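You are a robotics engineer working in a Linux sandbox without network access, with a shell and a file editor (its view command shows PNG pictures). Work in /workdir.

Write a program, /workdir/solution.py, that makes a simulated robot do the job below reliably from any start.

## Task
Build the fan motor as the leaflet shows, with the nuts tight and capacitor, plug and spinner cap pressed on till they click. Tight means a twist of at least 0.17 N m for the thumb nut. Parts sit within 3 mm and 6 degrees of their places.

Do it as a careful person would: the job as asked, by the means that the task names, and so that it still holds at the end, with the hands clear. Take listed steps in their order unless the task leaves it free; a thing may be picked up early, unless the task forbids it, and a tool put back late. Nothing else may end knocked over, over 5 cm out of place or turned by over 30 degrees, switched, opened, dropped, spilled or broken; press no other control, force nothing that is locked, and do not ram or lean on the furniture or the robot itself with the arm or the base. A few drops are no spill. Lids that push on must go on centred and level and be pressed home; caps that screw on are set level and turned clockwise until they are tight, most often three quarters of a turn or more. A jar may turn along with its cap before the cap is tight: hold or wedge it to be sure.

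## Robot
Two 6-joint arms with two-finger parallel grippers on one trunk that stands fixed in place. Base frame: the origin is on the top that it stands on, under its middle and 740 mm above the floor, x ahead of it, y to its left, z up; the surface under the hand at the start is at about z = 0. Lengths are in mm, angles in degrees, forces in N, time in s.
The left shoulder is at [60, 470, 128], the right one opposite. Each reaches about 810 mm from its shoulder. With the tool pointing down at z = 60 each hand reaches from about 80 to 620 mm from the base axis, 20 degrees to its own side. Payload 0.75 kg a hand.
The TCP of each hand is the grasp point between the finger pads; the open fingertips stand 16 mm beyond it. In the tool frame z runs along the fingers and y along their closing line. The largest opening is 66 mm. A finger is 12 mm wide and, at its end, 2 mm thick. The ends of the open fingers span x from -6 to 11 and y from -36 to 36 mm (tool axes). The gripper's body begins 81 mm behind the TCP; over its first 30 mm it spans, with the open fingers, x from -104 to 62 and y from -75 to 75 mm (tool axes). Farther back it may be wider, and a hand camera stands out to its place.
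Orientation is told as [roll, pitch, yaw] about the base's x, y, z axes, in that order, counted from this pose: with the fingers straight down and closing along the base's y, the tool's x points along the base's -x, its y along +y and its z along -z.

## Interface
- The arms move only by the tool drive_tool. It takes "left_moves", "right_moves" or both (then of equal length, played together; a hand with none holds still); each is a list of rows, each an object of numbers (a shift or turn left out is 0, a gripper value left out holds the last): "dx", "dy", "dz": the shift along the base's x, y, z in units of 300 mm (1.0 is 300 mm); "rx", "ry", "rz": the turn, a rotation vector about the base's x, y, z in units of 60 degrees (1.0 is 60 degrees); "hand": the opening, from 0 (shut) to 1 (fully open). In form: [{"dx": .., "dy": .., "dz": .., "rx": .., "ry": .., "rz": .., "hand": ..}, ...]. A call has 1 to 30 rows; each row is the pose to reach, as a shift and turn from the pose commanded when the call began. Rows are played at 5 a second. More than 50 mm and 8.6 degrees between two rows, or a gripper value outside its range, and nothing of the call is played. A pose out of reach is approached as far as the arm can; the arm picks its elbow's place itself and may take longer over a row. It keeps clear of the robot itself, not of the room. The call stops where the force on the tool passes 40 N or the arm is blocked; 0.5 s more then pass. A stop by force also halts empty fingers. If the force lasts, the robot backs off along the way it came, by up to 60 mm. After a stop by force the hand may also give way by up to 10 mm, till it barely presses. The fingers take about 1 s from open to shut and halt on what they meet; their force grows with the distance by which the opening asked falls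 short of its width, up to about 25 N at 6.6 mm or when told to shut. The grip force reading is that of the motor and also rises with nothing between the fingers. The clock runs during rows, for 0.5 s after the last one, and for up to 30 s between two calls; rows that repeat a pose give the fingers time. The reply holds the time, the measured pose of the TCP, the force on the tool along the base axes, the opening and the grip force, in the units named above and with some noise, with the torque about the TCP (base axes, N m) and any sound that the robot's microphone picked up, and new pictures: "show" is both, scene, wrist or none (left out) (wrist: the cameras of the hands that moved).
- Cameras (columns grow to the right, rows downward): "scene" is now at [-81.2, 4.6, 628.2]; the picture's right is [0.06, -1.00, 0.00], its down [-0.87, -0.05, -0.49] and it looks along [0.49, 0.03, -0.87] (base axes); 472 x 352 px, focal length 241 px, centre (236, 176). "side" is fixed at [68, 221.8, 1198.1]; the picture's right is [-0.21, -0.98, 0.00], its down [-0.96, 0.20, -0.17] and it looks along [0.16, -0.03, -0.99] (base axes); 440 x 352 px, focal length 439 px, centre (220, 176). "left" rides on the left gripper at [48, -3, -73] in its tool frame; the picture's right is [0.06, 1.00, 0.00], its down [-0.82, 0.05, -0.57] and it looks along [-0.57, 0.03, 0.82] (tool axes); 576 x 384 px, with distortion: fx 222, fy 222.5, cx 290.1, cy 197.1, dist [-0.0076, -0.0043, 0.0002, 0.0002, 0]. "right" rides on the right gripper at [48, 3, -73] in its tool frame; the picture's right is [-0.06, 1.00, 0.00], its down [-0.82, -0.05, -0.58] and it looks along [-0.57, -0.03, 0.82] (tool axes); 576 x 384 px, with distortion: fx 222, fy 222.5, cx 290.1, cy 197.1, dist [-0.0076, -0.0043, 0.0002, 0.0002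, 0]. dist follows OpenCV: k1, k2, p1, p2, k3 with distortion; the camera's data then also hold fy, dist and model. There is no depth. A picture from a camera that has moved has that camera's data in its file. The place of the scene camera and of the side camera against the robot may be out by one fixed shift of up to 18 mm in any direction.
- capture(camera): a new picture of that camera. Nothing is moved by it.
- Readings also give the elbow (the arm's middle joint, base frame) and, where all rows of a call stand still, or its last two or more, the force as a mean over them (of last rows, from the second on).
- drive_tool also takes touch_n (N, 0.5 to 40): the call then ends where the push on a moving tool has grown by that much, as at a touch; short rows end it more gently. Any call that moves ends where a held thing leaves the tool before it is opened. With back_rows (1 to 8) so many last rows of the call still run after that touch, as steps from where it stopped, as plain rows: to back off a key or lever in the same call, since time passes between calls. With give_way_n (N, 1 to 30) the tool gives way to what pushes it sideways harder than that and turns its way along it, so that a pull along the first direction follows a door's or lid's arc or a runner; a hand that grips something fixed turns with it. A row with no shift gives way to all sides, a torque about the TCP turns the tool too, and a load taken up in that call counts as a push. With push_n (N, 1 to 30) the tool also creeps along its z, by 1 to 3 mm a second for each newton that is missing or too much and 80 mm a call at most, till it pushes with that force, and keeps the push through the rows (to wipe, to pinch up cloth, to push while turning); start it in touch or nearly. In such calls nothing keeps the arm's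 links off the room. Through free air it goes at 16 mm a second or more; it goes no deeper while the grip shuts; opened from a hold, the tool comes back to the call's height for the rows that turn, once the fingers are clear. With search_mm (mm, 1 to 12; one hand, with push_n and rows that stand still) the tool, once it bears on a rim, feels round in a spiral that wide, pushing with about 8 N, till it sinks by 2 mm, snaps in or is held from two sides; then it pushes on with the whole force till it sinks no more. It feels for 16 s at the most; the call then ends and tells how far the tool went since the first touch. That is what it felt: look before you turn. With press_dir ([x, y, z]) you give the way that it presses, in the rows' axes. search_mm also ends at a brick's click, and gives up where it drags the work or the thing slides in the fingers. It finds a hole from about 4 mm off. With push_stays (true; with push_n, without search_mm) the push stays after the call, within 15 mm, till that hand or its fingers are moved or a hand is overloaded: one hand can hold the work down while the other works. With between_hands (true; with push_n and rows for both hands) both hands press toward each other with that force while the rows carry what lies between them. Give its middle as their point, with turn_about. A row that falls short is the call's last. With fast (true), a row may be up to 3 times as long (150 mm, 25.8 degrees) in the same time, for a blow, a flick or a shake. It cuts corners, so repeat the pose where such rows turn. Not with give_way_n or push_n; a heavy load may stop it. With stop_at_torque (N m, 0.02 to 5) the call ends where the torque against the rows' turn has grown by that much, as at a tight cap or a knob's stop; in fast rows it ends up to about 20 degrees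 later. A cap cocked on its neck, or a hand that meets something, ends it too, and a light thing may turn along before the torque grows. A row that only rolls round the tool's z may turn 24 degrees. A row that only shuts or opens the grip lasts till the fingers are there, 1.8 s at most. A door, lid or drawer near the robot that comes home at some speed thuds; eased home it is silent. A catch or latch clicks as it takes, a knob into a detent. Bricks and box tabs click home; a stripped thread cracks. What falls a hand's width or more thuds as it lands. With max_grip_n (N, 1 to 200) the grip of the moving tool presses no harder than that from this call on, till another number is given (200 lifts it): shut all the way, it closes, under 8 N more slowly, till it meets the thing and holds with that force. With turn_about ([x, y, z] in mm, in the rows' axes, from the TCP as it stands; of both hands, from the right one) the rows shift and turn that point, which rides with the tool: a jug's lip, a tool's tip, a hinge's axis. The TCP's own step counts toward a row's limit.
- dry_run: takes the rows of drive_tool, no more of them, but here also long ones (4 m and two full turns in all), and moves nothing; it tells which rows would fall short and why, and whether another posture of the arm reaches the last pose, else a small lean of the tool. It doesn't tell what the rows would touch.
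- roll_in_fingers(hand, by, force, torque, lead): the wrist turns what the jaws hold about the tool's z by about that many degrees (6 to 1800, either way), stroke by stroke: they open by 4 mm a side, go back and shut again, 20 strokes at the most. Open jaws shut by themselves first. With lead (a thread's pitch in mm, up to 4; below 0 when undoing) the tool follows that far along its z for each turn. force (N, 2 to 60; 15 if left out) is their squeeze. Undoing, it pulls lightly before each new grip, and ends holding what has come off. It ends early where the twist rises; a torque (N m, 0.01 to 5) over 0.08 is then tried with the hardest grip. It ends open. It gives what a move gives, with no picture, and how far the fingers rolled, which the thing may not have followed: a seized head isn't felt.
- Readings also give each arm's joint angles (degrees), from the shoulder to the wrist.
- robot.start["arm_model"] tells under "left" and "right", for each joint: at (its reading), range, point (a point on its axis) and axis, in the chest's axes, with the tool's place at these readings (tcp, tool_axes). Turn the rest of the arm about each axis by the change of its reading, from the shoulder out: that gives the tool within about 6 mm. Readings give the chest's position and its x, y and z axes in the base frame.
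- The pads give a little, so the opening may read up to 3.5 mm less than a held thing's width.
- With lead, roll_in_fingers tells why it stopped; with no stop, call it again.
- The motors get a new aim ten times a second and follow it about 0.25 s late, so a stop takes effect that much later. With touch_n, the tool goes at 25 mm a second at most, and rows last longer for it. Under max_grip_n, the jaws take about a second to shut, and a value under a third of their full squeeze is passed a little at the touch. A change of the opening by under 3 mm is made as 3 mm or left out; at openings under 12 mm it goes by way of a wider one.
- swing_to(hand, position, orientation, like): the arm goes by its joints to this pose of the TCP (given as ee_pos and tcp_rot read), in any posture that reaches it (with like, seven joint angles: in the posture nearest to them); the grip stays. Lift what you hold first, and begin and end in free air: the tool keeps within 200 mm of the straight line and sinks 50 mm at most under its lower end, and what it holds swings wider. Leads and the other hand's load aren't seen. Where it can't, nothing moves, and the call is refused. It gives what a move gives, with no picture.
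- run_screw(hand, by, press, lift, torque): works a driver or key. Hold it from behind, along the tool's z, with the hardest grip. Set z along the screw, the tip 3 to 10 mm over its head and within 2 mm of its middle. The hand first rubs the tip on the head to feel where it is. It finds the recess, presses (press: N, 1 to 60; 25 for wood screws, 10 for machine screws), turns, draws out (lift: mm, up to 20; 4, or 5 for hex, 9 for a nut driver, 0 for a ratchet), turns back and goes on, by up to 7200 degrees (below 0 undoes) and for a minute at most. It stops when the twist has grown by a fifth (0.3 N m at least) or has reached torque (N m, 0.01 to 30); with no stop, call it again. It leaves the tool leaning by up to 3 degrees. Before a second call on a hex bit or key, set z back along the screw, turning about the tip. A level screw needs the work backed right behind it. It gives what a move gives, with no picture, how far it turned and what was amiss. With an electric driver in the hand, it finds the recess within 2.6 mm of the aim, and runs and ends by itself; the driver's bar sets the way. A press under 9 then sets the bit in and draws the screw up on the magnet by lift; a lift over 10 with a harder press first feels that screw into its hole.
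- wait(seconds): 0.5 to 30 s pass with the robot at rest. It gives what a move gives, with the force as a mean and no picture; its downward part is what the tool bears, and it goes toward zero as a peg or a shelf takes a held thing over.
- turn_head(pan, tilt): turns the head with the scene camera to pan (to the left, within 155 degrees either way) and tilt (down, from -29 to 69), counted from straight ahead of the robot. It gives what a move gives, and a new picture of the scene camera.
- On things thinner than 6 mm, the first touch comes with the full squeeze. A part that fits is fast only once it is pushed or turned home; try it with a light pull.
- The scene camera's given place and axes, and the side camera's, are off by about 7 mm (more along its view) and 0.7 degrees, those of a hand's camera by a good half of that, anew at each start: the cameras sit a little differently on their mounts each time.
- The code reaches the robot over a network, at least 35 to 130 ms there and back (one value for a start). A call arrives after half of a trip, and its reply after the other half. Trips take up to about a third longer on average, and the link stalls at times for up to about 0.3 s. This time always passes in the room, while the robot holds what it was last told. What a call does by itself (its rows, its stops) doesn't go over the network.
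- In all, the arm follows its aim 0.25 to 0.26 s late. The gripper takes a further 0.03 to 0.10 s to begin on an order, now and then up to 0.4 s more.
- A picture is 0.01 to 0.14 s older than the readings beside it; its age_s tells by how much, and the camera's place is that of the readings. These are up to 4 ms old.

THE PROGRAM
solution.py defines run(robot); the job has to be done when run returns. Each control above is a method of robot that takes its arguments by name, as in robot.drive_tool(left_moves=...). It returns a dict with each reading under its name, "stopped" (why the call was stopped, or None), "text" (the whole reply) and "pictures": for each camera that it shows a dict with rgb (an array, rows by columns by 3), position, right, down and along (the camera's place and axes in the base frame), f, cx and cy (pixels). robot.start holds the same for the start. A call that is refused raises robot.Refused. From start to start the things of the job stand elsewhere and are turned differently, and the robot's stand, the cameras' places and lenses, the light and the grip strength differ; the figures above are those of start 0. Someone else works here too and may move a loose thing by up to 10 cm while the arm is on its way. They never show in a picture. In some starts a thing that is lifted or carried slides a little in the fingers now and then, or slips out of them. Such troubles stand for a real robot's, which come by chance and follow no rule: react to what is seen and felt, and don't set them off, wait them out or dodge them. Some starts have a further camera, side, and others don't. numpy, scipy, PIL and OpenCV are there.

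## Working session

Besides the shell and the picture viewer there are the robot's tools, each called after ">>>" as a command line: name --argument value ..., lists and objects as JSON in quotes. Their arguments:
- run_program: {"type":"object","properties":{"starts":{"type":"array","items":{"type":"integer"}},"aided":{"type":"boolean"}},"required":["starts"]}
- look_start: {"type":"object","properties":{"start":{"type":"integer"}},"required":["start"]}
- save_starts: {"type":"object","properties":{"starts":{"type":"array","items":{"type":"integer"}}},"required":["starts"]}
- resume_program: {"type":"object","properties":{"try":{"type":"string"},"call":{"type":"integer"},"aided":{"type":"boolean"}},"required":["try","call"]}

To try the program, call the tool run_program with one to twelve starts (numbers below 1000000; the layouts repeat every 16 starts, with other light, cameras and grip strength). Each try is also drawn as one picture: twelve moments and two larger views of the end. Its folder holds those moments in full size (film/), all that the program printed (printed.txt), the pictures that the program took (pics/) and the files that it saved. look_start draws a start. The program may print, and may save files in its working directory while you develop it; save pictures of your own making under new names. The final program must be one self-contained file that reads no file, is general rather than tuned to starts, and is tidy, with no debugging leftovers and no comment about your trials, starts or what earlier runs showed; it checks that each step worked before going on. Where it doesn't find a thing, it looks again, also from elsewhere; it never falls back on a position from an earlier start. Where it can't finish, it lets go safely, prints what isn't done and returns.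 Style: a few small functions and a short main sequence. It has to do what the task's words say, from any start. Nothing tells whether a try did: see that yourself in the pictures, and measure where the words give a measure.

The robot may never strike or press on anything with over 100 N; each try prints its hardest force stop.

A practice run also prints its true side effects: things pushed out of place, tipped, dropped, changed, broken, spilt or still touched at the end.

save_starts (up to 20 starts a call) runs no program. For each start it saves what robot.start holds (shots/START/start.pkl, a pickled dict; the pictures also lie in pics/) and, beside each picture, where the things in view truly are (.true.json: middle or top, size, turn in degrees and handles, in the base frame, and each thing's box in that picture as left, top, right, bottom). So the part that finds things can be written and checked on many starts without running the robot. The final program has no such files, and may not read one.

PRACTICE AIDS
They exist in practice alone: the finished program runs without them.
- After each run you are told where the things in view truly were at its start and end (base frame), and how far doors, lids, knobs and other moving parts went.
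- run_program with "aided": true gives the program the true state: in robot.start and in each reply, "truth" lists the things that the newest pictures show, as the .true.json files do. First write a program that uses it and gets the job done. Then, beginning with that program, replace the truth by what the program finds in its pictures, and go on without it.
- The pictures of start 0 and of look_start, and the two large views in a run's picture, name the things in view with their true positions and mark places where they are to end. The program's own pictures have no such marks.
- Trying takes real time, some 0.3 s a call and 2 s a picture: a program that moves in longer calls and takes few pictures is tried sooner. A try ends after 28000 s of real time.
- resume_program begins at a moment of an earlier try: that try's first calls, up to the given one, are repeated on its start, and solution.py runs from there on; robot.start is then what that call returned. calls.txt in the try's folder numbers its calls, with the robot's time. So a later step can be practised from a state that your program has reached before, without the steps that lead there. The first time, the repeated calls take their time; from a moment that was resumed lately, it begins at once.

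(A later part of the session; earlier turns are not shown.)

```bash
cd /workdir; cat src/e_view.py src/c_models.py
```

```text
# ---------------------------------------------------------------- pictures

PAINT_MEANS, PAINT_SPREADS = np.split(np.array(list(COLOURS.values()), np.float32), 2, axis=1)
TO_COLOUR = np.array([[1 / 3, -0.56, 0.83], [1 / 3, -0.27, -1.39], [1 / 3, 0.83, 0.56]], np.float32)


def likeness(colours, paints):
    """From 0 to 1, how well colours agree with paints."""
    off = (colours - PAINT_MEANS[paints]) / PAINT_SPREADS[paints]
    return (1 + np.einsum('...i,...i', off, off) / 9) ** -4


def paint_density(colours):
    """How likely each paint is to show these colours, with the paints along the first axis."""
    paints = np.arange(len(PAINT)).reshape((-1,) + (1,) * (colours.ndim - 1))
    return likeness(colours, paints) / PAINT_SPREADS.prod(axis=1)[paints]


def lens(focal, x, y, fy=None):
    return np.array([(focal, 0, x), (0, fy or focal, y), (0, 0, 1.0)])


class View:
    """A hand camera's picture, with the camera's pose and the part of the picture that the hand leaves free."""

    def __init__(self, arm, picture):
        self.arm, self.read, self.gap = arm, arm.joints - arm.offsets, arm.gap
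        self.lens = lens(picture['f'], picture['cx'], picture['cy'], picture.get('fy'))
        rgb = np.ascontiguousarray(picture['rgb'])
        self.image = cv2.GaussianBlur(cv2.undistort(rgb, self.lens, np.float64(picture.get('dist', [0] * 5))), (0, 0), 0.5)
        self.place()
        self.table = self.table_colour(arm.white)

    def place(self):
        self.tool = self.arm.chain(self.read + self.arm.offsets)[0]
        self.at = self.tool @ self.arm.mount
        self.free = np.ones(self.image.shape[:2], np.uint8)
        for finger in finger_corners(self.gap):
            pixels = np.rint(self.project(apply(self.tool, finger))).astype(np.int32)
            cv2.fillConvexPoly(self.free, cv2.convexHull(pixels), 0)
        self.free = cv2.erode(self.free, np.ones((7, 7), np.uint8), borderValue=0)

    @property
    def hand(self):
        """The fingers and what they hold, as pairs of solid and pose."""
        fingers = [(FINGER, self.tool @ np.diag([1, side, 1, 1]) @ shift(y=self.gap / 2)) for side in (1, -1)]
        return fingers + [(self.arm.load.kind, self.tool @ self.arm.load.at)] if self.arm.load else fingers

    def without(self, things):
        """The free part of the picture, less what shows things higher than the board."""
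        mask = self.free.copy()
        for solid, at in things:
            triangles = solid.facing(at, self.at[:3, 3])
            triangles = triangles[(triangles[..., 2].max(axis=1) > 12.5) | (solid not in (BASE, BOARD))]
            for corners in np.rint(self.project(triangles).clip(-3000, 3000)).astype(np.int32):
                cv2.fillConvexPoly(mask, corners, 0)
        return cv2.erode(mask, None)

    def table_colour(self, white):
        """The commonest colour at the table's level is the table's; a hue known before narrows the choice."""
        below = self.at[:3, 3] * [1, 1, 0] + np.mgrid[-200:200:5, -200:200:5, :1].reshape(3, -1).T
        below = below[self.shows(below) & (below[:, 0] > 50) & (below[:, 0] < 500)]
        colours = np.log(self.sample(self.project(np.r_[below, [self.at[:3, 3]]])[None])[0] + np.float32(10)) @ TO_COLOUR
        near = np.abs(colours[:, 1] + 0.375) < 0.275 if white is None else np.linalg.norm(colours[:, 1:] - white[1:], axis=1) < 0.08
        return np.float32(np.median(colours[near] if near.sum() > 50 else colours if white is None else [white], axis=0))

    def colours(self, rgb):
        return np.log(rgb + np.float32(10)) @ TO_COLOUR - self.table

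    def project(self, points):
        pixels = apply(inverse(self.at), points) @ self.lens.T
        return pixels[..., :2] / np.maximum(pixels[..., 2:], 1e-3)

    def sample(self, pixels, image=None):
        """The picture, or a map of the same size, at pixels given as rows by columns by 2."""
        pixels = pixels.clip(-9, 9999).astype(np.float32)
        return cv2.remap(self.image if image is None else image, pixels, None, cv2.INTER_LINEAR)

    def shows(self, points):
        return self.sample(self.project(points)[None], self.free)[0] > 0 if len(points) else np.zeros(0, bool)

    def outline(self, solid, at, others=(), masked=True):
        index, paints = solid.outline(at, self.at, others)
        points = apply(at, solid.points[index])
        seen = self.shows(points) if masked else np.all(np.abs(self.project(points) / self.lens[:2, 2] - 1) < 0.93, axis=1)
        return index[seen], paints[seen]

    def contrast(self, solid, at):
        """Above 0 where the picture is lighter at a solid's light paints than at its dark ones."""
        eye = self.at[:3, 3]
        areas = np.sum(solid.areas * unit(apply(inverse(at), eye) - solid.triangles[:, 0]), axis=1).clip(0)
        points, which = solid.scatter(areas / (np.bincount(solid.paints, areas)[solid.paints] + 20), 400)
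        points = apply(at, points)
        seen = self.shows(points) & ~hidden(points, solid.facing(at, eye), self.at)
        expected = PAINT_MEANS[solid.paints[which], 0]
        lightness = self.colours(self.sample(self.project(points)[None])[0])[:, 0]
        return np.sum((expected - np.sum(expected * seen) / max(seen.sum(), 1)) * lightness * seen) / (seen.sum() + 3)

    def lines(self, points, tangents):
        """Where pieces of edge lie in the picture, the direction to their left, and their length."""
        pixels = self.project(points)
        along = self.project(points + tangents) - pixels
        return pixels, unit(along)[:, ::-1] * [1, -1], np.linalg.norm(along, axis=1)

    def match(self, pixels, normals, paints, spread):
        """How far to its left each piece of edge is found in the picture, and from 0 to 1 how surely."""
        taps = np.arange(-np.ceil(2.5 * spread) - 2, np.ceil(2.5 * spread) + 2.1, 0.5, dtype=np.float32)
        across = pixels[:, None] + taps[:, None] * normals[:, None]
        beside = 0.8 * normals[:, None, ::-1] * [1, -1]
        profile = (self.sample(across + beside).astype(np.float32) + self.sample(across - beside)) / 2
        slope = profile[:, 5:-1] - profile[:, 1:-5]
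        slope = np.sqrt(np.einsum('...i,...i', slope, slope) / 12)
        before, here, after = slope[:, :-2], slope[:, 1:-1], slope[:, 2:]
        row, tap = np.nonzero((here > before) & (here >= after))
        before, here, after = before[row, tap], here[row, tap], after[row, tap]
        offset = taps[tap + 4] + 0.25 * (before - after) / (before - 2 * here + after)
        weight = here ** 2 / (here ** 2 + 16) * np.exp(-0.5 * (offset / spread) ** 2)
        for paint, side in ((paints[row, 0], tap + 7), (paints[row, 1], tap + 1)):
            weight *= np.where(paint < 0, 1, 0.4 + 0.6 * np.sqrt(likeness(self.colours(profile[row, side]), paint)))
        best, order = np.zeros((2, len(pixels))), weight.argsort()
        best[:, row[order]] = offset[order], weight[order]
        return best

    def equations(self, solid, at, outline, spread):
        """The normal equations for the step that nudges a solid onto its edges, and the length of edge that was
        found and that was sought."""
        index, paints = outline
        if not len(index):
            return np.zeros((6, 6)), np.zeros(6), np.zeros(2)
        points = apply(at, solid.points[index])
        pixels, normals, length = self.lines(points, solid.tangents[index] @ at[:3, :3].T)
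        offset, weight = self.match(pixels, normals, paints, spread)
        local = apply(inverse(self.at), points)
        pull = normals * self.lens[0, 0] / local[:, 2:]
        pull = np.c_[pull, -np.sum(pull * local[:, :2], axis=1) / local[:, 2]] @ self.at[:3, :3].T
        slopes = np.c_[pull, np.cross(points - at[:3, 3], pull)]
        weighted = slopes.T * weight * length.clip(0, 3) / (3 * spread ** 2)
        return weighted @ slopes, weighted @ offset, np.array([weight @ length, length.sum()])


Fit = collections.namedtuple('Fit', 'at information share length')


def fit(solid, views, expected, prior, others=(), spreads=(2.5, 2, 1.5, 1.2, 1, 0.8, 0.8), start=None, masked=True):
    """Fits a solid to its edges. Gives its pose as the last view has it (the views' places disagree a little),
    what the pictures tell of that, the share of its edges that was found, and their length in pixels."""
    spring = stiffness(0.8, 0.3) * (1 if len(views) > 1 else 1e6)
    at = expected if start is None else start
    own = [at] * len(views)
    for number, spread in enumerate(spreads):
        if number % 4 == 0:
            outlines = [view.outline(solid, place, others, masked) for view, place in zip(views, own)]
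        terms = [view.equations(solid, place, outline, spread) for view, place, outline in zip(views, own, outlines)]
        gives = [np.linalg.inv(matrix + spring) for matrix, _, _ in terms]
        pulls = [vector + matrix @ difference(place, at) for (matrix, vector, _), place in zip(terms, own)]
        information = sum(spring @ give @ matrix for give, (matrix, _, _) in zip(gives, terms))
        pull = sum(spring @ give @ pull for give, pull in zip(gives, pulls)) + prior @ difference(expected, at)
        step = np.linalg.solve(information + prior, pull)
        own = [nudged(at, give @ (pull + spring @ step)) for give, pull in zip(gives, pulls)]
        at = nudged(at, step)
    found, sought = sum(lengths for _, _, lengths in terms)
    return Fit(own[-1], information, found / (sought + 1e-9), sought)


class Patch:
    """A view turned toward a spot and scaled to a thing's radius, as maps of how much each pixel speaks for an edge
    in each of 8 directions and for each paint. Known things in front of the spot leave it blank."""
    SIZE = 100

    def __init__(self, view, spot, radius, known=()):
        camera, size = aimed(view.at[:3, 3], spot), self.SIZE
        distance = np.linalg.norm(spot - camera[:3, 3])
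        self.pixel = (radius + 5) / 34
        own = lens(distance / self.pixel, size / 2 - 0.5, size / 2 - 0.5)
        self.eye, self.projection = camera[:3, 3], own @ inverse(camera)[:3]
        warp = own @ camera[:3, :3].T @ view.at[:3, :3] @ np.linalg.inv(view.lens)
        rgb = cv2.warpPerspective(view.image, lens(2, 0.5, 0.5) @ warp, (2 * size, 2 * size))
        rgb = cv2.resize(np.float32(rgb), (size, size), interpolation=cv2.INTER_AREA)
        behind, covered = self.scenery(camera, own, distance, radius, known)
        self.free = cv2.erode(cv2.warpPerspective(view.free, warp, (size, size)) * ~covered, None, borderValue=0)
        density = paint_density(view.colours(rgb))
        expected = np.take_along_axis(density, behind[None], 0)[0] + 0.15 * density[:2].sum(0) + 0.1 * density.mean(0)
        paints = np.log((density + 2) / (expected + 2)).clip(-2, 2) / 2
        self.maps = np.float32(np.r_[self.edges(rgb, distance / view.lens[0, 0]), paints] * self.free).ravel()

    def scenery(self, camera, own, distance, radius, known):
        """The paint that known things show at each pixel, and where they stand in front of the spot."""
        grid = np.stack([*np.mgrid[0.5:self.SIZE:2, 0.5:self.SIZE:2][::-1], np.ones((self.SIZE // 2,) * 2)], -1)
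        points = apply(camera, grid.reshape(-1, 3) @ np.linalg.inv(own).T * distance)
        fronts = [solid.front(at, self.eye) for solid, at in known]
        triangles = [apply(at, solid.triangles[front]) for (solid, at), front in zip(known, fronts)]
        paints = np.concatenate([solid.paints[front] for (solid, _), front in zip(known, fronts)] + [[0]])
        ratio, which = cast(points, np.concatenate(triangles + [np.zeros((0, 3, 3))]), camera)
        maps = np.where(ratio > 0, paints[which], 0), ratio > distance / (distance - radius)
        return [m.reshape(grid.shape[:2]).repeat(2, 0).repeat(2, 1) for m in maps]

    def edges(self, rgb, source_pixel):
        gx, gy = (cv2.Sobel(rgb, -1, dx, 1 - dx) * max(source_pixel / self.pixel, 1) / 8 for dx in (1, 0))
        xx, xy, yy = (np.einsum('ijk,ijk->ij', a, b) / 3 for a, b in ((gx, gx), (gx, gy), (gy, gy)))
        maps = []
        for angle in np.arange(8) * np.pi / 8:
            c, s = np.float32([np.cos(angle), np.sin(angle)])
            across = (xx * s * s - 2 * xy * c * s + yy * c * c) / (xx + yy + 1e-3)
            maps.append(cv2.GaussianBlur(cv2.dilate(across ** 4 * (xx + yy) / (xx + yy + 30), None), (0, 0), 1) - 0.45)
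        return maps

    def score(self, solid, poses):
        """How much speaks for a solid at each of a stack of poses: by its edges, by its paints; and how much might."""
        toward = np.einsum('nij,ni->nj', poses[:, :3, :3], self.eye - apply(poses, solid.middle))
        directions, which = np.unique((toward @ DIRECTIONS.T).argmax(axis=1), return_inverse=True)
        points, paints, sizes = (np.array(column)[which] for column in zip(*map(solid.sketch, directions)))
        projection = np.float32(self.projection @ poses)
        local = projection[:, None, :, :3] @ np.swapaxes(points, 2, 3)
        spots = local[:, ::2] + projection[:, None, :, 3:]
        spots = spots[:, :, :2] / spots[:, :, 2:]
        along = local[:, 1, :2] - spots[:, 0] * local[:, 1, 2:]
        bins = np.rint(np.arctan2(along[:, 1], along[:, 0]) * (8 / np.pi)).astype(np.int32) % 8
        spots = (spots + 0.5).clip(0, self.SIZE - 1).astype(np.int32)
        cells = spots[:, :, 1] * self.SIZE + spots[:, :, 0]
        sizes = sizes / [self.pixel, 8 * self.pixel ** 2]
        found = self.maps[np.stack([bins, 8 + paints], axis=1) * self.SIZE ** 2 + cells].mean(axis=2) * sizes
        return np.c_[found, np.sum(self.free.ravel()[cells].mean(axis=2) * sizes, axis=1)]


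def climb(solid, patches, poses, rounds, settle=lambda tried: tried):
    """Random search from a stack of poses. Each round keeps so many, tries so many shaken copies of each, and
    shakes by so many mm and degrees. Gives the poses that are left, the best first."""
    def rate(poses):
        return sum(patch.score(solid, poses)[:, :2].sum(axis=1) for patch in patches)
    scores = rate(poses)
    for keep, copies, mm, degrees in rounds:
        kept = poses[np.argsort(-scores)[:keep]]
        steps = RANDOM.normal(size=(len(kept), copies, 6)) * np.r_[np.ones(3) * mm, np.radians(np.ones(3) * degrees)]
        steps[:, 0] = 0
        steps, parents = steps.reshape(-1, 6), kept.repeat(copies, axis=0)
        rotations = Rotation.from_rotvec(steps[:, 3:]).as_matrix() @ parents[:, :3, :3]
        tried = settle(pose(rotations, apply(parents, solid.middle) + steps[:, :3] - rotations @ solid.middle))
        scores = rate(tried).reshape(len(kept), copies)
        poses, scores = tried[np.arange(len(kept)) * copies + scores.argmax(axis=1)], scores.max(axis=1)
    return poses[np.argsort(-scores)]


# ---------------------------------------------------------------- the things, upright and with their foot at the origin

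QUARTERS = [turn(Z, angle) for angle in (0, 90, 180, 270)]
STUD = 41.72


def polygon(apothem, sides, count, phase=0.0):
    """A regular polygon as so many points, evenly spread in angle."""
    a = 2 * np.pi * np.arange(count) / count
    off_middle = (a - np.radians(phase) + np.pi / sides) % (2 * np.pi / sides) - np.pi / sides
    return np.c_[np.cos(a), np.sin(a)] * (apothem / np.cos(off_middle))[:, None]


def frame(x, y, rim, z0, z1, paint):
    """A rectangular wall around a hollow of these half widths."""
    return wall(rectangle(-x, x, -y, y), rectangle(-x - rim, x + rim, -y - rim, y + rim), z0, z1, paint)


def base_model():
    outer, inner = polygon(50.9, 12, 48, 15), polygon(39.9, 8, 48)
    loops = ((0 * outer, 17.6), (outer, 17.6), (outer, 40.1), (inner, 40.1), (inner, 24.1), (0 * inner, 24.1))
    stud = tube(0, 8.5, 10, 40.3, 'grey', 16) + tube(0, 2.9, 40.3, 108, 'steel', 12)
    bolt = prism(polygon(4.2, 6, 6, 30), 10, 13, 'steel')
    return (box(-75, 75, -80, 80, 0, 10, 'plate') + loft([np.c_[o, np.full(48, z)] for o, z in loops], 'grey')
            + tube(15.6, 17.8, 24.1, 28.1, 'grey') + placed(placed(stud, shift(STUD, STUD)), *QUARTERS)
            + placed(frame(12.3, 6.3, 2.8, 24.1, 33.1, 'white'), shift(y=85)) + box(-18, 18, 50, 98, 19, 24.1, 'grey')
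            + placed(frame(19.5, 8.6, 2.1, 24.1, 32.6, 'black'), shift(y=-85)) + box(-21.8, 21.8, -98, -50, 19, 24.1, 'grey')
            + placed(bolt, *[shift(x, y) for x in (-66.2, 66.2) for y in (-71.1, 71.1)]))


def board_model():
    pockets = placed(frame(15, 7.5, 3.7, 12, 19.6, 'wood'), *[shift(91, 106.3 - 55.5 * n) for n in range(4)])
    return (box(-117, 117, -135.2, 135.2, 0, 12, 'wood') + placed(tube(5.6, 15.8, 12, 21.5, 'wood'), shift(21.3, -105.6))
            + pockets + placed(frame(20, 8.7, 3.7, 12, 19.6, 'wood'), shift(90, -112.8)))


def leaflet_model():
    """A sheet that leans back by 30 degrees on its stand, with its lower edge along y."""
    return loft([np.c_[rectangle(max(z - 12, 0) * 0.577, 170, -218, 218), np.full(4, z)]
                 for z in np.arange(0, 290, 12)] + [np.tile([170, 0, 288], (4, 1))], 'white')


def yoke_model():
    eighth = [(47, 0), (47, 7.4), (40, 4.4), (40, 10.5), (40, 16.57), (36.1, 20.47), (32.19, 24.38)]
    quarter = np.array(eighth + [(28.28, 28.28)] + [(y, x) for x, y in eighth[:0:-1]])
    inner = np.concatenate([quarter @ q[:2, :2].T for q in QUARTERS])
    lug = placed(tube(3.35, 8.2, 0, 26, 'iron', 20), shift(STUD, STUD))
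    return wall(inner, polygon(52, 1000, len(inner)), 0, 26, 'iron') + placed(lug, *QUARTERS)


def pole_model(paint):
    """The dovetail points along x."""
    a = np.radians(np.linspace(-33.2, 33.2, 7))
    back, face = (np.c_[np.cos(a) * r - 32.6, np.sin(a) * r] for r in (25.9, 22.5))
    outer, inner = ([(x, 0), (x, top), (-x, top), (-x, 0)] for x, top in ((6.6, 51), (5.4, 49.8)))
    return (placed(strip(outer, inner, -13.8, 13.8, paint), turn(X, 90)) + box(-5.4, 5.4, -12, 12, 2.2, 47.8, 'copper')
            + prism(np.array([(6.6, -4.1), (13.9, -6.7), (13.9, 6.7), (6.6, 4.1)]), 11.4, 37.5, 'iron')
            + strip(back, face, 11.4, 37.5, 'iron'))


def rotor_model():
    body = [(4.9, 13.2), (20.8, 13.2), (20.8, 16), (20.8, 41.8), (20.8, 43.2), (20.4, 44.2), (19.6, 44.8), (18.6, 45), (4.9, 45)]
    shaft = [(4.9, 92.6), (4, 92.6), (4, 141), (3.7, 141.6), (3, 142), (0, 142)]
    return lathe([(0, 0), (4.9, 0), *body, *shaft], ['steel'] * 4 + ['iron'] + ['grey'] * 5 + ['steel'] * 6)


def bearing_model():
    profile = [(5.1, 0), (8, 0), (12.35, 0), (14.8, 0), (14.8, 9), (12.35, 9), (8, 9), (5.4, 9), (5.1, 0)]
    return lathe(profile, ['steel', 'black', 'steel', 'steel'] * 2, 32)


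def shield_model():
    hub = lathe([(7.8, 30.9), (15.4, 30.9), (15.4, 22.3), (19.9, 22.3), (19.9, 39), (7.8, 39), (7.8, 30.9)], 'grey', 32)
    arm = box(19.4, 51.7, -4.7, 4.7, 25.6, 30.7, 'grey') + placed(tube(3.35, 7.8, 0, 31.1, 'grey', 20), shift(59))
    return hub + tube(47.9, 52.2, 25.3, 30.6, 'grey', 48) + placed(placed(arm, turn(Z, 45)), *QUARTERS)


def nut_model():
    return lathe([(3.2, 0), (6, 0), (6, 4.5), (11.5, 4.5), (11.5, 14.6), (3.2, 14.6), (3.2, 0)], 'brass')


def plug_model():
    wire = [apply(shift(7.4 * np.cos(a), 0, 28 + 6.9 * np.sin(a)) @ turn(Y, -np.degrees(a)) @ turn(X, 90), ring(1, 0, 8))
            for a in np.linspace(0, np.pi, 7)]
    return box(-12, 12, -5.8, 5.8, 0, 28, 'white') + loft(wire, 'blue')


def capacitor_model():
    label = box(-15.5, 15.5, 7.8, 7.9, 20.5, 26.5, 'steel')
    return box(-19, 19, -7.8, 7.8, 0, 30, 'black') + placed(label, QUARTERS[0], QUARTERS[2])


def impeller_model():
    half = np.array([(18.7, 10.4, 8), (41.3, 30, 9), (65.5, 43, 9), (79.7, 39, 6.5), (97.3, 15.3, 2.3)])
    edge = np.r_[half * [1, -1, -1], half[::-1]] + 13 * Z
    spine = edge * [0.99, 0, 0] + 13 * Z
    blade = loft([spine - Z, edge - Z, edge + Z, spine + Z], 'blue')
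    return tube(4.1, 20.3, 0, 25.5, 'blue', 32) + placed(blade, *[turn(Z, a) for a in (0, 120, 240)])


def cap_model():
    return lathe([(0, 12), (4, 12), (4, 0), (13, 0), (13, 12), (11.7, 18), (6.2, 23), (0, 23)], 'white')


def finger_corners(gap):
    """The corners of the convex pieces that make up both fingers, in the tool's axes."""
    sections = ((16, -1.6, 8.1, 0, 1.8), (-30, -18.2, 21, 4.6, 18.4), (-55, -27, 28, 7, 27),
                (-48, -20, 24, 6, 42), (-70, -28, 31, 7, 42))
    loops = [np.c_[rectangle(*section[1:]) + (0, gap / 2), np.full(4, section[0])] for section in sections]
    return [np.concatenate(piece) * [1, side, 1] for piece in (loops[:3], loops[3:]) for side in (1, -1)]


FINGER = Solid([skin for corners in finger_corners(0)[::2] for skin in loft(corners.reshape(-1, 4, 3)[::-1], 'black')], 50)


class Kind(Solid):
    """A kind of thing. It looks the same after so many turns about its axis, and some kinds upside down as well.
    It can rest with each of the given directions pointing down. A mass is given, in kg, where it matters."""

    def __init__(self, name, skins, turns=1, flips=False, rests=(-Z,), spacing=1.5, mass=0.0):
        super().__init__(skins, spacing)
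        self.name, self.round, self.mass = name, turns == ROUND, mass
        over = shift(*self.middle * Z) @ turn(X, 180) @ shift(*-self.middle * Z)
        self.alike = np.array([turn(Z, 360 * n / turns) @ p for p in (np.eye(4), over)[:1 + flips] for n in range(turns)])
        self.downs, self.rests = np.array(rests), [onto(down, -Z) for down in rests]
        self.hull = np.r_[self.corners[ConvexHull(self.corners).vertices], self.points[evenly(np.ones(len(self.points)), 40)]]


ROUND = 24
BASE = Kind('base', base_model(), spacing=3)
BOARD = Kind('board', board_model(), spacing=3)
LEAFLET = Kind('leaflet', leaflet_model(), spacing=50)
BEARING = Kind('bearing', bearing_model(), ROUND, True, (-Z, X))
YOKE = Kind('stator yoke', yoke_model(), 4, True, spacing=2, mass=0.55)
RED_POLE = Kind('red pole', pole_model('red'), rests=(-Z, Z, X, -X, Y, -Y))
YELLOW_POLE = Kind('yellow pole', pole_model('yellow'), rests=(-Z, Z, X, -X, Y, -Y))
ROTOR = Kind('rotor', rotor_model(), ROUND, rests=(-Z, X), spacing=2, mass=0.45)
SPACER = Kind('spacer', tube(5.2, 9, 0, 14, 'brass'), ROUND, True, (-Z, X))
SHIELD = Kind('end shield', shield_model(), 4, rests=(-Z, Z), spacing=2)
NUT = Kind('thumb nut', nut_model(), ROUND, rests=(-Z, Z, X))
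PLUG = Kind('plug', plug_model(), 2, rests=(-Z, X, Y))
CAPACITOR = Kind('capacitor', capacitor_model(), 2, rests=(-Z, Z, X, Y))
COLLAR = Kind('drive collar', tube(4.3, 11, 0, 10, 'black'), ROUND, True, (-Z, X))
IMPELLER = Kind('impeller', impeller_model(), 3, True, spacing=3)
CAP = Kind('spinner cap', cap_model(), ROUND, rests=(-Z, Z, X))
```

```bash
cd /workdir; cat src/f_find.py tools/devlog.py
```

```text
# ---------------------------------------------------------------- finding things

class Relief:
    """How high things stand over each spot of the table."""
    CELL, CORNER, SHAPE = 1.5, np.array([-150, -630]), np.array([600, 980])

    def __init__(self, things, heights=0):
        self.heights = np.zeros(self.SHAPE, np.float32)
        triangles = [solid.facing(at, at[:3, 3] + 1e6 * Z) for solid, at in things]
        triangles = np.concatenate(triangles + [np.zeros((0, 3, 3))])
        corners = np.int32(((triangles[..., :2] - self.CORNER) / self.CELL - 0.5)[..., ::-1] * 16)
        tops = triangles[..., 2].max(axis=1)
        for index in tops.argsort():
            cv2.fillConvexPoly(self.heights, corners[index], tops[index], shift=4)
        self.heights, self.maps = np.maximum(self.heights, heights), {}

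    def grown(self, margin):
        """The greatest height within a margin of each cell; the least one, for a margin below 0."""
        if margin not in self.maps:
            self.maps[margin] = (cv2.dilate if margin > 0 else cv2.erode)(self.heights, disc(abs(margin) / self.CELL))
        return self.maps[margin]

    def under(self, points, margin=0):
        return self.grown(margin)[self.cells(points)]

    def cells(self, points):
        return tuple(((points[..., n] - self.CORNER[n]) / self.CELL).astype(np.int32).clip(0, self.SHAPE[n] - 1) for n in (0, 1))

    def settle(self, kind, poses, free=0.0):
        """The poses, each raised or lowered till it lies within so many mm of resting."""
        points = apply(poses, kind.hull)
        low, high = (np.max(self.under(points, margin) - points[..., 2], axis=-1) for margin in (-3, 3 if free else -3))
        return pose(poses[..., :3, :3], poses[..., :3, 3] + np.clip(0, low - free, high + free)[..., None] * Z)


def disc(radius):
    return cv2.getStructuringElement(cv2.MORPH_ELLIPSE, (2 * int(round(radius)) + 1,) * 2)


class Hints:
    """What the views agree on about a rectangle of the table, apart from the known things: where each paint is,
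    and where anything at all stands."""
    LEVELS = (2, 12, 34)

    def __init__(self, views, known, low, high, step=3):
        self.step = step
        self.grid = np.stack(np.meshgrid(*map(np.arange, low, high, [step] * 2), 0, indexing='ij'), -1)[:, :, 0] * 1.0
        ground = Relief(known)
        floor = self.grid + ground.under(self.grid)[..., None].clip(0, 12) * Z
        usual = np.ones((len(PAINT),) + floor.shape[:2], np.float32)
        usual[:2], usual[PAINT['plate']] = 4, np.where(ground.under(self.grid, 3) == 10, 8, 0.3 if known else 4)
        masks = [view.without(known) for view in views]
        self.maps = np.array([self.agreement(views, masks, floor + level * Z, usual) for level in self.LEVELS])
        self.occupied = np.uint8(np.sum(self.maps[0] * (usual <= 1), axis=0) > 0.3)
        self.clear(np.linalg.norm(self.grid, axis=2) < 68)

    def agreement(self, views, masks, points, usual):
        total, weights = np.zeros_like(usual), np.zeros_like(usual[0])
        for view, mask in zip(views, masks):
            pixels, rays = view.project(points), view.at[:3, 3] - points
            weight = view.sample(pixels, mask) * np.float32(rays[..., 2] * 250 / np.einsum('...i,...i', rays, rays)) ** 2
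            seen = weight > 0.05
            density = paint_density(view.colours(view.sample(pixels)[seen])) * usual[:, seen]
            total[:, seen] += weight[seen] * np.sqrt(density / (density.sum(axis=0) + 2))
            weights[seen] += weight[seen]
        return (total / (weights + 0.05)) ** 2

    def clear(self, mask):
        self.maps[:, :, mask > 0], self.occupied[mask > 0] = 0, 0

    def forget(self, kind, at):
        self.clear(Relief([(kind, at)]).under(self.grid, 4.5))

    def blobs(self):
        """Where something stands that is more than a speck, where it is large, and the bulk of what is large."""
        some = cv2.morphologyEx(cv2.morphologyEx(self.occupied, cv2.MORPH_OPEN, disc(1)), cv2.MORPH_CLOSE, disc(2))
        _, labels, stats, _ = cv2.connectedComponentsWithStats(some)
        some, large = (some * (stats[labels, cv2.CC_STAT_AREA] * self.step ** 2 > area) for area in (450, 4000))
        closed = cv2.morphologyEx(large, cv2.MORPH_CLOSE, disc(9 / self.step))
        return some, large, cv2.morphologyEx(closed, cv2.MORPH_OPEN, np.ones((60 // self.step | 1,) * 2))

    def leaflets(self):
        """The poses of the two leaflets, whose pale sheets hide the far side of the table."""
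        pale = np.tensordot([(name in ('white', 'grey', 'steel')) - (name in ('table', 'wood')) for name in PAINT], self.maps[0], 1)
        grid, yaws, heat = np.mgrid[-80:81:self.step, -260:261:self.step, :1].T[0].swapaxes(0, 1), range(-6, 7, 2), []
        for yaw in yaws:
            behind, aside, _ = np.moveaxis(apply(turn(Z, -yaw), grid), -1, 0)
            kernel = np.where((behind > 0) & (np.abs(aside) < 212), 1.0 * (behind < 72), -0.5 * (np.abs(behind) < 32))
            heat.append(cv2.filter2D(pale, -1, kernel * self.step ** 2, borderType=cv2.BORDER_CONSTANT))
        heat = np.array(heat) * (np.abs(self.grid[..., 0] - 510) < 90)
        for _ in range(2):
            yaw, *cell = np.unravel_index(heat.argmax(), heat.shape)
            DBG.append(heat.max())
            if heat.max() > 1500:
                yield shift(*self.grid[tuple(cell)] - 4 * X) @ turn(Z, yaws[yaw])
            heat *= np.abs(self.grid[..., 1] - self.grid[tuple(cell)][1]) > 420

    def heights(self):
        """A guess at the height of unknown things, as for a Relief."""
        some, large, _ = self.blobs()
        inward = cv2.distanceTransform(cv2.morphologyEx(large, cv2.MORPH_CLOSE, disc(5)), cv2.DIST_L2, 3) * self.step
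        beside_arm = np.hypot(self.grid[..., 0], np.abs(self.grid[..., 1]) - 470) < 240
        heights = np.maximum(some * 40.0, (inward > 0) * (60 + 3 * inward).clip(0, np.where(beside_arm, 130, 280)))
        scale, corner = self.step / Relief.CELL, (self.grid[0, 0, :2] - Relief.CORNER) / Relief.CELL - 0.5
        return cv2.warpAffine(np.float32(heights), np.c_[scale * np.eye(2), corner[::-1]], tuple(Relief.SHAPE[::-1]),
                              flags=cv2.INTER_NEAREST)

    def spots(self, paints, inner, outer):
        """Places with these paints in a ring around them and little beside it, the likeliest first."""
        rim = max(12, (outer - inner) // 3)
        radius = self.step * np.hypot(*np.indices(disc((outer + rim) / self.step).shape) - round((outer + rim) / self.step))
        band, beside = (inner <= radius) & (radius <= outer), (inner - rim < radius) & (radius < outer + rim)
        kernel = band / band.sum() - 0.6 * (beside & ~band) / (beside & ~band).sum()
        _, large, bulk = self.blobs()
        allowed = (1 - 0.5 * large * (outer < 30)) * (1 - cv2.dilate(bulk, disc(4)) * (outer < 30))
        while True:
            heat = self.maps[:, [PAINT[name] for name in paints]].sum(axis=1).max(axis=0)
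            heat = cv2.filter2D(heat, -1, kernel, borderType=cv2.BORDER_REPLICATE) * allowed
            if heat.max() < 0.03:
                return
            spot = self.grid[np.unravel_index(heat.argmax(), heat.shape)]
            allowed[np.linalg.norm(self.grid - spot, axis=2) < outer + 6] = 0
            yield spot


def best_views(views, spot, radius, count):
    """The views that show a spot largest and freest, from differing directions; the best comes last."""
    around = spot + radius * 0.7 * DIRECTIONS[::7]
    rays = np.array([view.at[:3, 3] - spot for view in views])
    merit = np.array([view.shows(around).mean() for view in views]) ** 2 / np.linalg.norm(rays, axis=1)
    chosen, least = [], max(merit.max() / 5, 1e-4)
    while len(chosen) < count and merit.max() > least:
        chosen.append(merit.argmax())
        merit *= (np.linalg.norm(unit(rays) - unit(rays[chosen[-1]]), axis=1) / 0.4).clip(0, 1)
    return [views[index] for index in chosen[::-1]]


class Part:
    """A thing that was found: its kind, its pose, how well it fits the pictures, and how much of them it explains."""

    def __init__(self, kind, at, quality=0.0, evidence=0.0):
        self.kind, self.at, self.quality, self.evidence = kind, at, quality, evidence

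    @property
    def middle(self):
        return apply(self.at, self.kind.middle)

    def overlaps(self, other):
        return np.linalg.norm((self.middle - other.middle)[:2]) < 16

    @property
    def leans(self):
        return np.min((self.at @ self.kind.alike)[:, 2, :3] @ self.kind.downs.T) > -np.cos(np.radians(3))


def rated(kind, fitted, patches):
    edges, paints, possible = sum(patch.score(kind, fitted.at[None])[0] for patch in patches)
    DBG.append((kind.name, round(angle_between(fitted.at[:3, 2], Z)), fitted.share, edges / (possible + 100), paints / (possible + 100), possible))
    return Part(kind, fitted.at, fitted.share + (edges + paints) / (possible + 100), (edges + paints) * fitted.share)


Guess = collections.namedtuple('Guess', 'score kind at leaning odds')


def guessed(kind, rest, patches, spot, ground):
    """The pose near a spot in which a kind of thing best explains some patches, on one of its rests or, if none is
    given, leaning. Things seldom lean or stand on their heads."""
    leaning, size = rest is None, kind.radius
    count = (4000 if leaning else 900) // min(len(kind.alike), 3)
    yaws = Rotation.from_rotvec(RANDOM.uniform(0, 2 * np.pi, (count, 1)) * Z).as_matrix()
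    rotations = Rotation.random(count, RANDOM).as_matrix() if leaning else yaws @ rest[:3, :3]
    middles = spot + RANDOM.normal(size=(count, 3)) * (size / 4 + 1) * [1, 1, 0]
    rounds = [(keep * (1 + 3 * leaning), copies, size * mm, degrees * np.array([leaning, leaning, 1])) for keep, copies, mm, degrees in
              ((12, 14, 0.1, 10), (5, 20, 0.06, 6), (2, 24, 0.035, 3.5), (1, 24, 0.02, 2))]
    at = climb(kind, patches, ground.settle(kind, pose(rotations, middles - rotations @ kind.middle)), rounds,
               lambda tried: ground.settle(kind, tried, 1.5))[0]
    odds = (0.9 if leaning else 1) * (0.8 if (at @ kind.alike)[:, 2, 2].max() < -0.5 else 1)
    return Guess(odds * sum(patch.score(kind, at[None])[0, :2].sum() for patch in patches), kind, at, leaning, odds)


def recognise(kinds, views, spot, ground, known):
    """What the thing near a spot may be, among these kinds; the likeliest first."""
    def fitted(guess):
        expected, prior = ((guess.at, stiffness((4, 4, 1), 8)) if guess.leaning else
                           (ground.settle(guess.kind, guess.at), stiffness((4, 4, 0.3), (0.5, 0.5, 8))))
        part = rated(guess.kind, fit(guess.kind, views, expected, prior, known, (2, 1.5, 1.2, 1), guess.at), patches)
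        return Part(part.kind, part.at, part.quality - 0.4 * (1 - guess.odds), part.evidence * guess.odds)

    radius = max(kind.radius for kind in kinds)
    centre = spot * [1, 1, 0] + (ground.under(spot, -3) + min(radius * 0.6, kinds[0].middle[2])) * Z
    views = best_views(views, centre, radius, 3)
    if not views:
        return []
    patches = [Patch(view, centre, radius + 4, known) for view in views]
    guesses = sorted((guessed(kind, rest, patches, spot, ground) for kind in kinds for rest in kind.rests), key=lambda guess: -guess.score)
    parts = [fitted(guess) for guess in guesses[:4] if guess.score > 0.6 * guesses[0].score]
    best = max(parts, key=lambda part: part.evidence, default=None)
    if radius < 40 and best and (0.2 < best.quality < 0.7 or ground.under(best.middle, 24) - ground.under(best.middle, -24) > 2):
        leaning = [guessed(kind, None, patches, best.middle, ground) for kind in list(dict.fromkeys(guess.kind for guess in guesses))[:3]]
        parts += [fitted(guess) for guess in leaning if guess.score > 0.7 * guesses[0].score]
    return sorted(parts, key=lambda part: -part.evidence)


def track(kind, view, expected, prior, known, mm=5, degrees=6):
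    """A thing that is expected within so many mm and degrees of a pose, as a view shows it."""
    patch = Patch(view, apply(expected, kind.middle), kind.radius + mm, known)
    rounds = [(1, 300, mm, degrees), (1, 160, mm / 2, degrees / 2), (1, 90, mm / 4, degrees / 4)]
    starts = expected, climb(kind, [patch], expected[None], rounds)[0]
    return max((rated(kind, fit(kind, [view], expected, prior, known, start=start), [patch]) for start in starts),
               key=lambda part: part.quality)


def find_in(view, kind, poses):
    """The fit of a large thing in a view whose own place is only roughly known, near one of these poses."""
    patch = Patch(view, apply(poses[len(poses) // 2], kind.middle), 1.1 * kind.radius)
    at = climb(kind, [patch], poses, [(20, 20, 5, (2.5, 2.5, 4)), (6, 40, 3, 2), (3, 50, 1.5, 1)])[0]
    return fit(kind, [view], at, stiffness(10, 4), spreads=WIDE)


def find_fixed(kind, views, guesses, mm, degrees):
    """The pose of the base or the board, which stand flat. Each guess is a set of poses at one spot."""
    grid = np.linspace(-mm, mm, 13)
    shaken = np.array([shift(x, y) @ turn(Z, yaw) for x in grid for y in grid for yaw in np.linspace(-degrees, degrees, 11)])
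    for poses in guesses:
        near = best_views(views, poses[0][:3, 3], kind.radius, 3)
        fits = [[find_in(view, kind, at @ shaken) for view in near] for at in poses]
        best = max(fits, key=lambda row: sum(f.share + view.contrast(kind, f.at) for f, view in zip(row, near)))
        DBG.append(np.round([np.mean([f.share + view.contrast(kind, f.at) for f, view in zip(row, near)]) for row in fits], 2))
        if near and np.mean([f.share for f in best]) > 0.27:
            at = np.median([f.at for f in best], axis=0)
            return shift(*at[:2, 3]) @ turn(Z, np.degrees(np.arctan2(at[1, 0], at[0, 0])))
    raise Unfinished(f'the {kind.name} was not found')


WIDE = (5, 4, 3, 2.5, 2, 1.5, 1.2, 1, 0.8, 0.8)
DBG = []


# ---- dev only
import pickle as _pickle, time as _time, traceback as _tb, glob as _glob, os as _os
cv2.setNumThreads(1)
class Logged:
    def __init__(s, robot):
        global _R
        _R = s; s.r = robot; s.start = robot.start; s.Refused = robot.Refused; s.f = open('log.pkl', 'wb'); s.n = 0; s.t = robot.start.get('time_s', 0); s.dump('start', {}, robot.start)
    def dump(s, name, kw, o):
        o = dict(o); o['pictures'] = {k: {a: b for a, b in v.items() if a != 'rgb'} for k, v in o.get('pictures', {}).items()}
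        _pickle.dump((name, kw, o), s.f); s.f.flush()
    def __getattr__(s, name):
        def call(**kw):
            o = getattr(s.r, name)(**kw); s.n += 1; s.dump(name, kw, o); s.t = o.get('time_s', s.t); s.last = o
            if o.get('stopped') and 'as much as was asked' not in o['stopped']: log('   STOP', o['stopped'][:170])
            return o
        return call
_LOG = open('dev.txt', 'w') if not globals().get('OFFLINE') else None
_R = None
def log(*a):
    print(*([f'[{_R.n} {_R.t:.0f}s]'] if _R else []), *a, file=_LOG, flush=True)
np.set_printoptions(precision=2, suppress=True, linewidth=220)
DEG = np.array([1, 1, 1, 57.2958, 57.2958, 57.2958])
def _kinds(): return {k.name: k for k in globals().values() if isinstance(k, Kind)}
def state_of(bench):
    parts = lambda L: [(p.kind.name, p.at, p.quality, p.evidence) for p in L]
    return dict(arms=[{k: v for k, v in vars(a).items() if k not in ('robot', 'reply')} for a in bench.arms], working=bench.working.side,
                fixed={k.name: v for k, v in bench.fixed.items()}, leaflets=parts(bench.leaflets), built=parts(bench.built), loose=parts(bench.loose), clutter=np.uint16(bench.clutter))
def checkpoint(bench, tag, **more):
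    import zlib
    open(f'cp_{_R.n}_{tag}.z', 'wb').write(zlib.compress(_pickle.dumps(dict(state_of(bench), t=_R.t, **more))))
def restored(robot, needed, path):
    import zlib
    d = _pickle.loads(zlib.decompress(open(path, 'rb').read())); K = _kinds(); b = Bench.__new__(Bench); b.needed = collections.Counter(needed); b.arms = []
    for v in d['arms']:
        a = Arm.__new__(Arm); vars(a).update(v); a.robot = robot; a.reply = dict(robot.start, pictures={}); b.arms.append(a)
    b.arms = tuple(b.arms); b.left, b.right = b.arms; b.working = b.left if d['working'] == 'left' else b.right
    b.bumps = 0; b.fixed = {K[k]: v for k, v in d['fixed'].items() if k in K}; b.leaflets, b.built, b.loose = ([Part(K[p[0]], *p[1:]) for p in d.get(k, [])] for k in ('leaflets', 'built', 'loose')); b.clutter = np.float32(d['clutter'])
    return b, d
_ND = [0]
def dump(view, items, tag, others=None):
    if _R is None: return
    _ND[0] += 1; s, a = items[0]; sc = 3 if s.radius < 40 else 2 if s.radius < 80 else 1.25
    im = cv2.resize(cv2.convertScaleAbs(view.image[..., ::-1], alpha=1.25), None, fx=sc, fy=sc, interpolation=cv2.INTER_CUBIC)
    idx = view.outline(s, a, view.hand[:2] if others is None else others, False)[0]; uv = (view.project(apply(a, s.points[idx])) + 0.5) * sc - 0.5
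    for u, v in uv.clip(-99, 9999): cv2.circle(im, (int(u * 16), int(v * 16)), 7, (0, 255, 0), -1, cv2.LINE_AA, 4)
    c = np.median(uv, axis=0) if len(uv) else np.array([288, 192]) * sc
    im = np.ascontiguousarray(cv2.getRectSubPix(im, (400, 400), tuple(np.float64(c.round().clip(0, 2000) + .5)))[::-1, ::-1])
    cv2.putText(im, f'{_R.n} {tag} {s.name}', (4, 16), 0, .55, (255, 255, 255), 2); cv2.imwrite(f'd_{_ND[0]:03d}_{tag}.jpg', im)
_FP = {0: [340.1, 102.3], 1: [340.1, 100.8], 2: [342.8, 91.7], 4: [330.0, 128.9], 5: [353.8, 350.1], 6: [337.8, 108.3], 7: [308.3, 173.9], 8: [312.6, 167.1], 9: [311.7, 168.6], 10: [344.0, 86.4], 11: [345.8, 78.7], 12: [345.6, 235.8], 13: [342.3, 94.2], 14: [396.1, 470.5], 15: [339.5, 245.5], 16: [342.1, 94.5], 17: [270.8, 104.9], 20: [322.2, 147.7], 21: [300.5, 291.8], 22: [329.9, 129.5], 24: [302.6, 183.9], 25: [306.1, 178.6], 26: [327.2, 137.7], 29: [340.7, 99.3], 30: [289.6, 22.1]}
def which(robot): return min(_FP, key=lambda s: np.linalg.norm(np.subtract(_FP[s], robot.start["left_ee_pos"][:2]))) % 16
def off_place(arm, place): return f"{difference(inverse(place) @ arm.tool @ arm.load.at, np.eye(4)) * DEG} push {arm.push}"
def off_truth(point):
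    T = (getattr(_R, 'last', None) or {}).get('truth') or []
    T = T.get('things', []) if isinstance(T, dict) else T
    if not T: return ''
    t = min(T, key=lambda t: np.linalg.norm(np.subtract(t.get('centre', t.get('top')), point)))
    return f"TRUE {np.subtract(t.get('centre', t.get('top')), point).round(1)} tilt {t.get('tilt')}"
SPOIL = [0]
def spoil(step):
    a = RANDOM.uniform(0, 6.28); log('   spoiled by', SPOIL[0] * np.array([np.cos(a), np.sin(a)])) if SPOIL[0] else None
    return shift(SPOIL[0] * np.cos(a), SPOIL[0] * np.sin(a))
```

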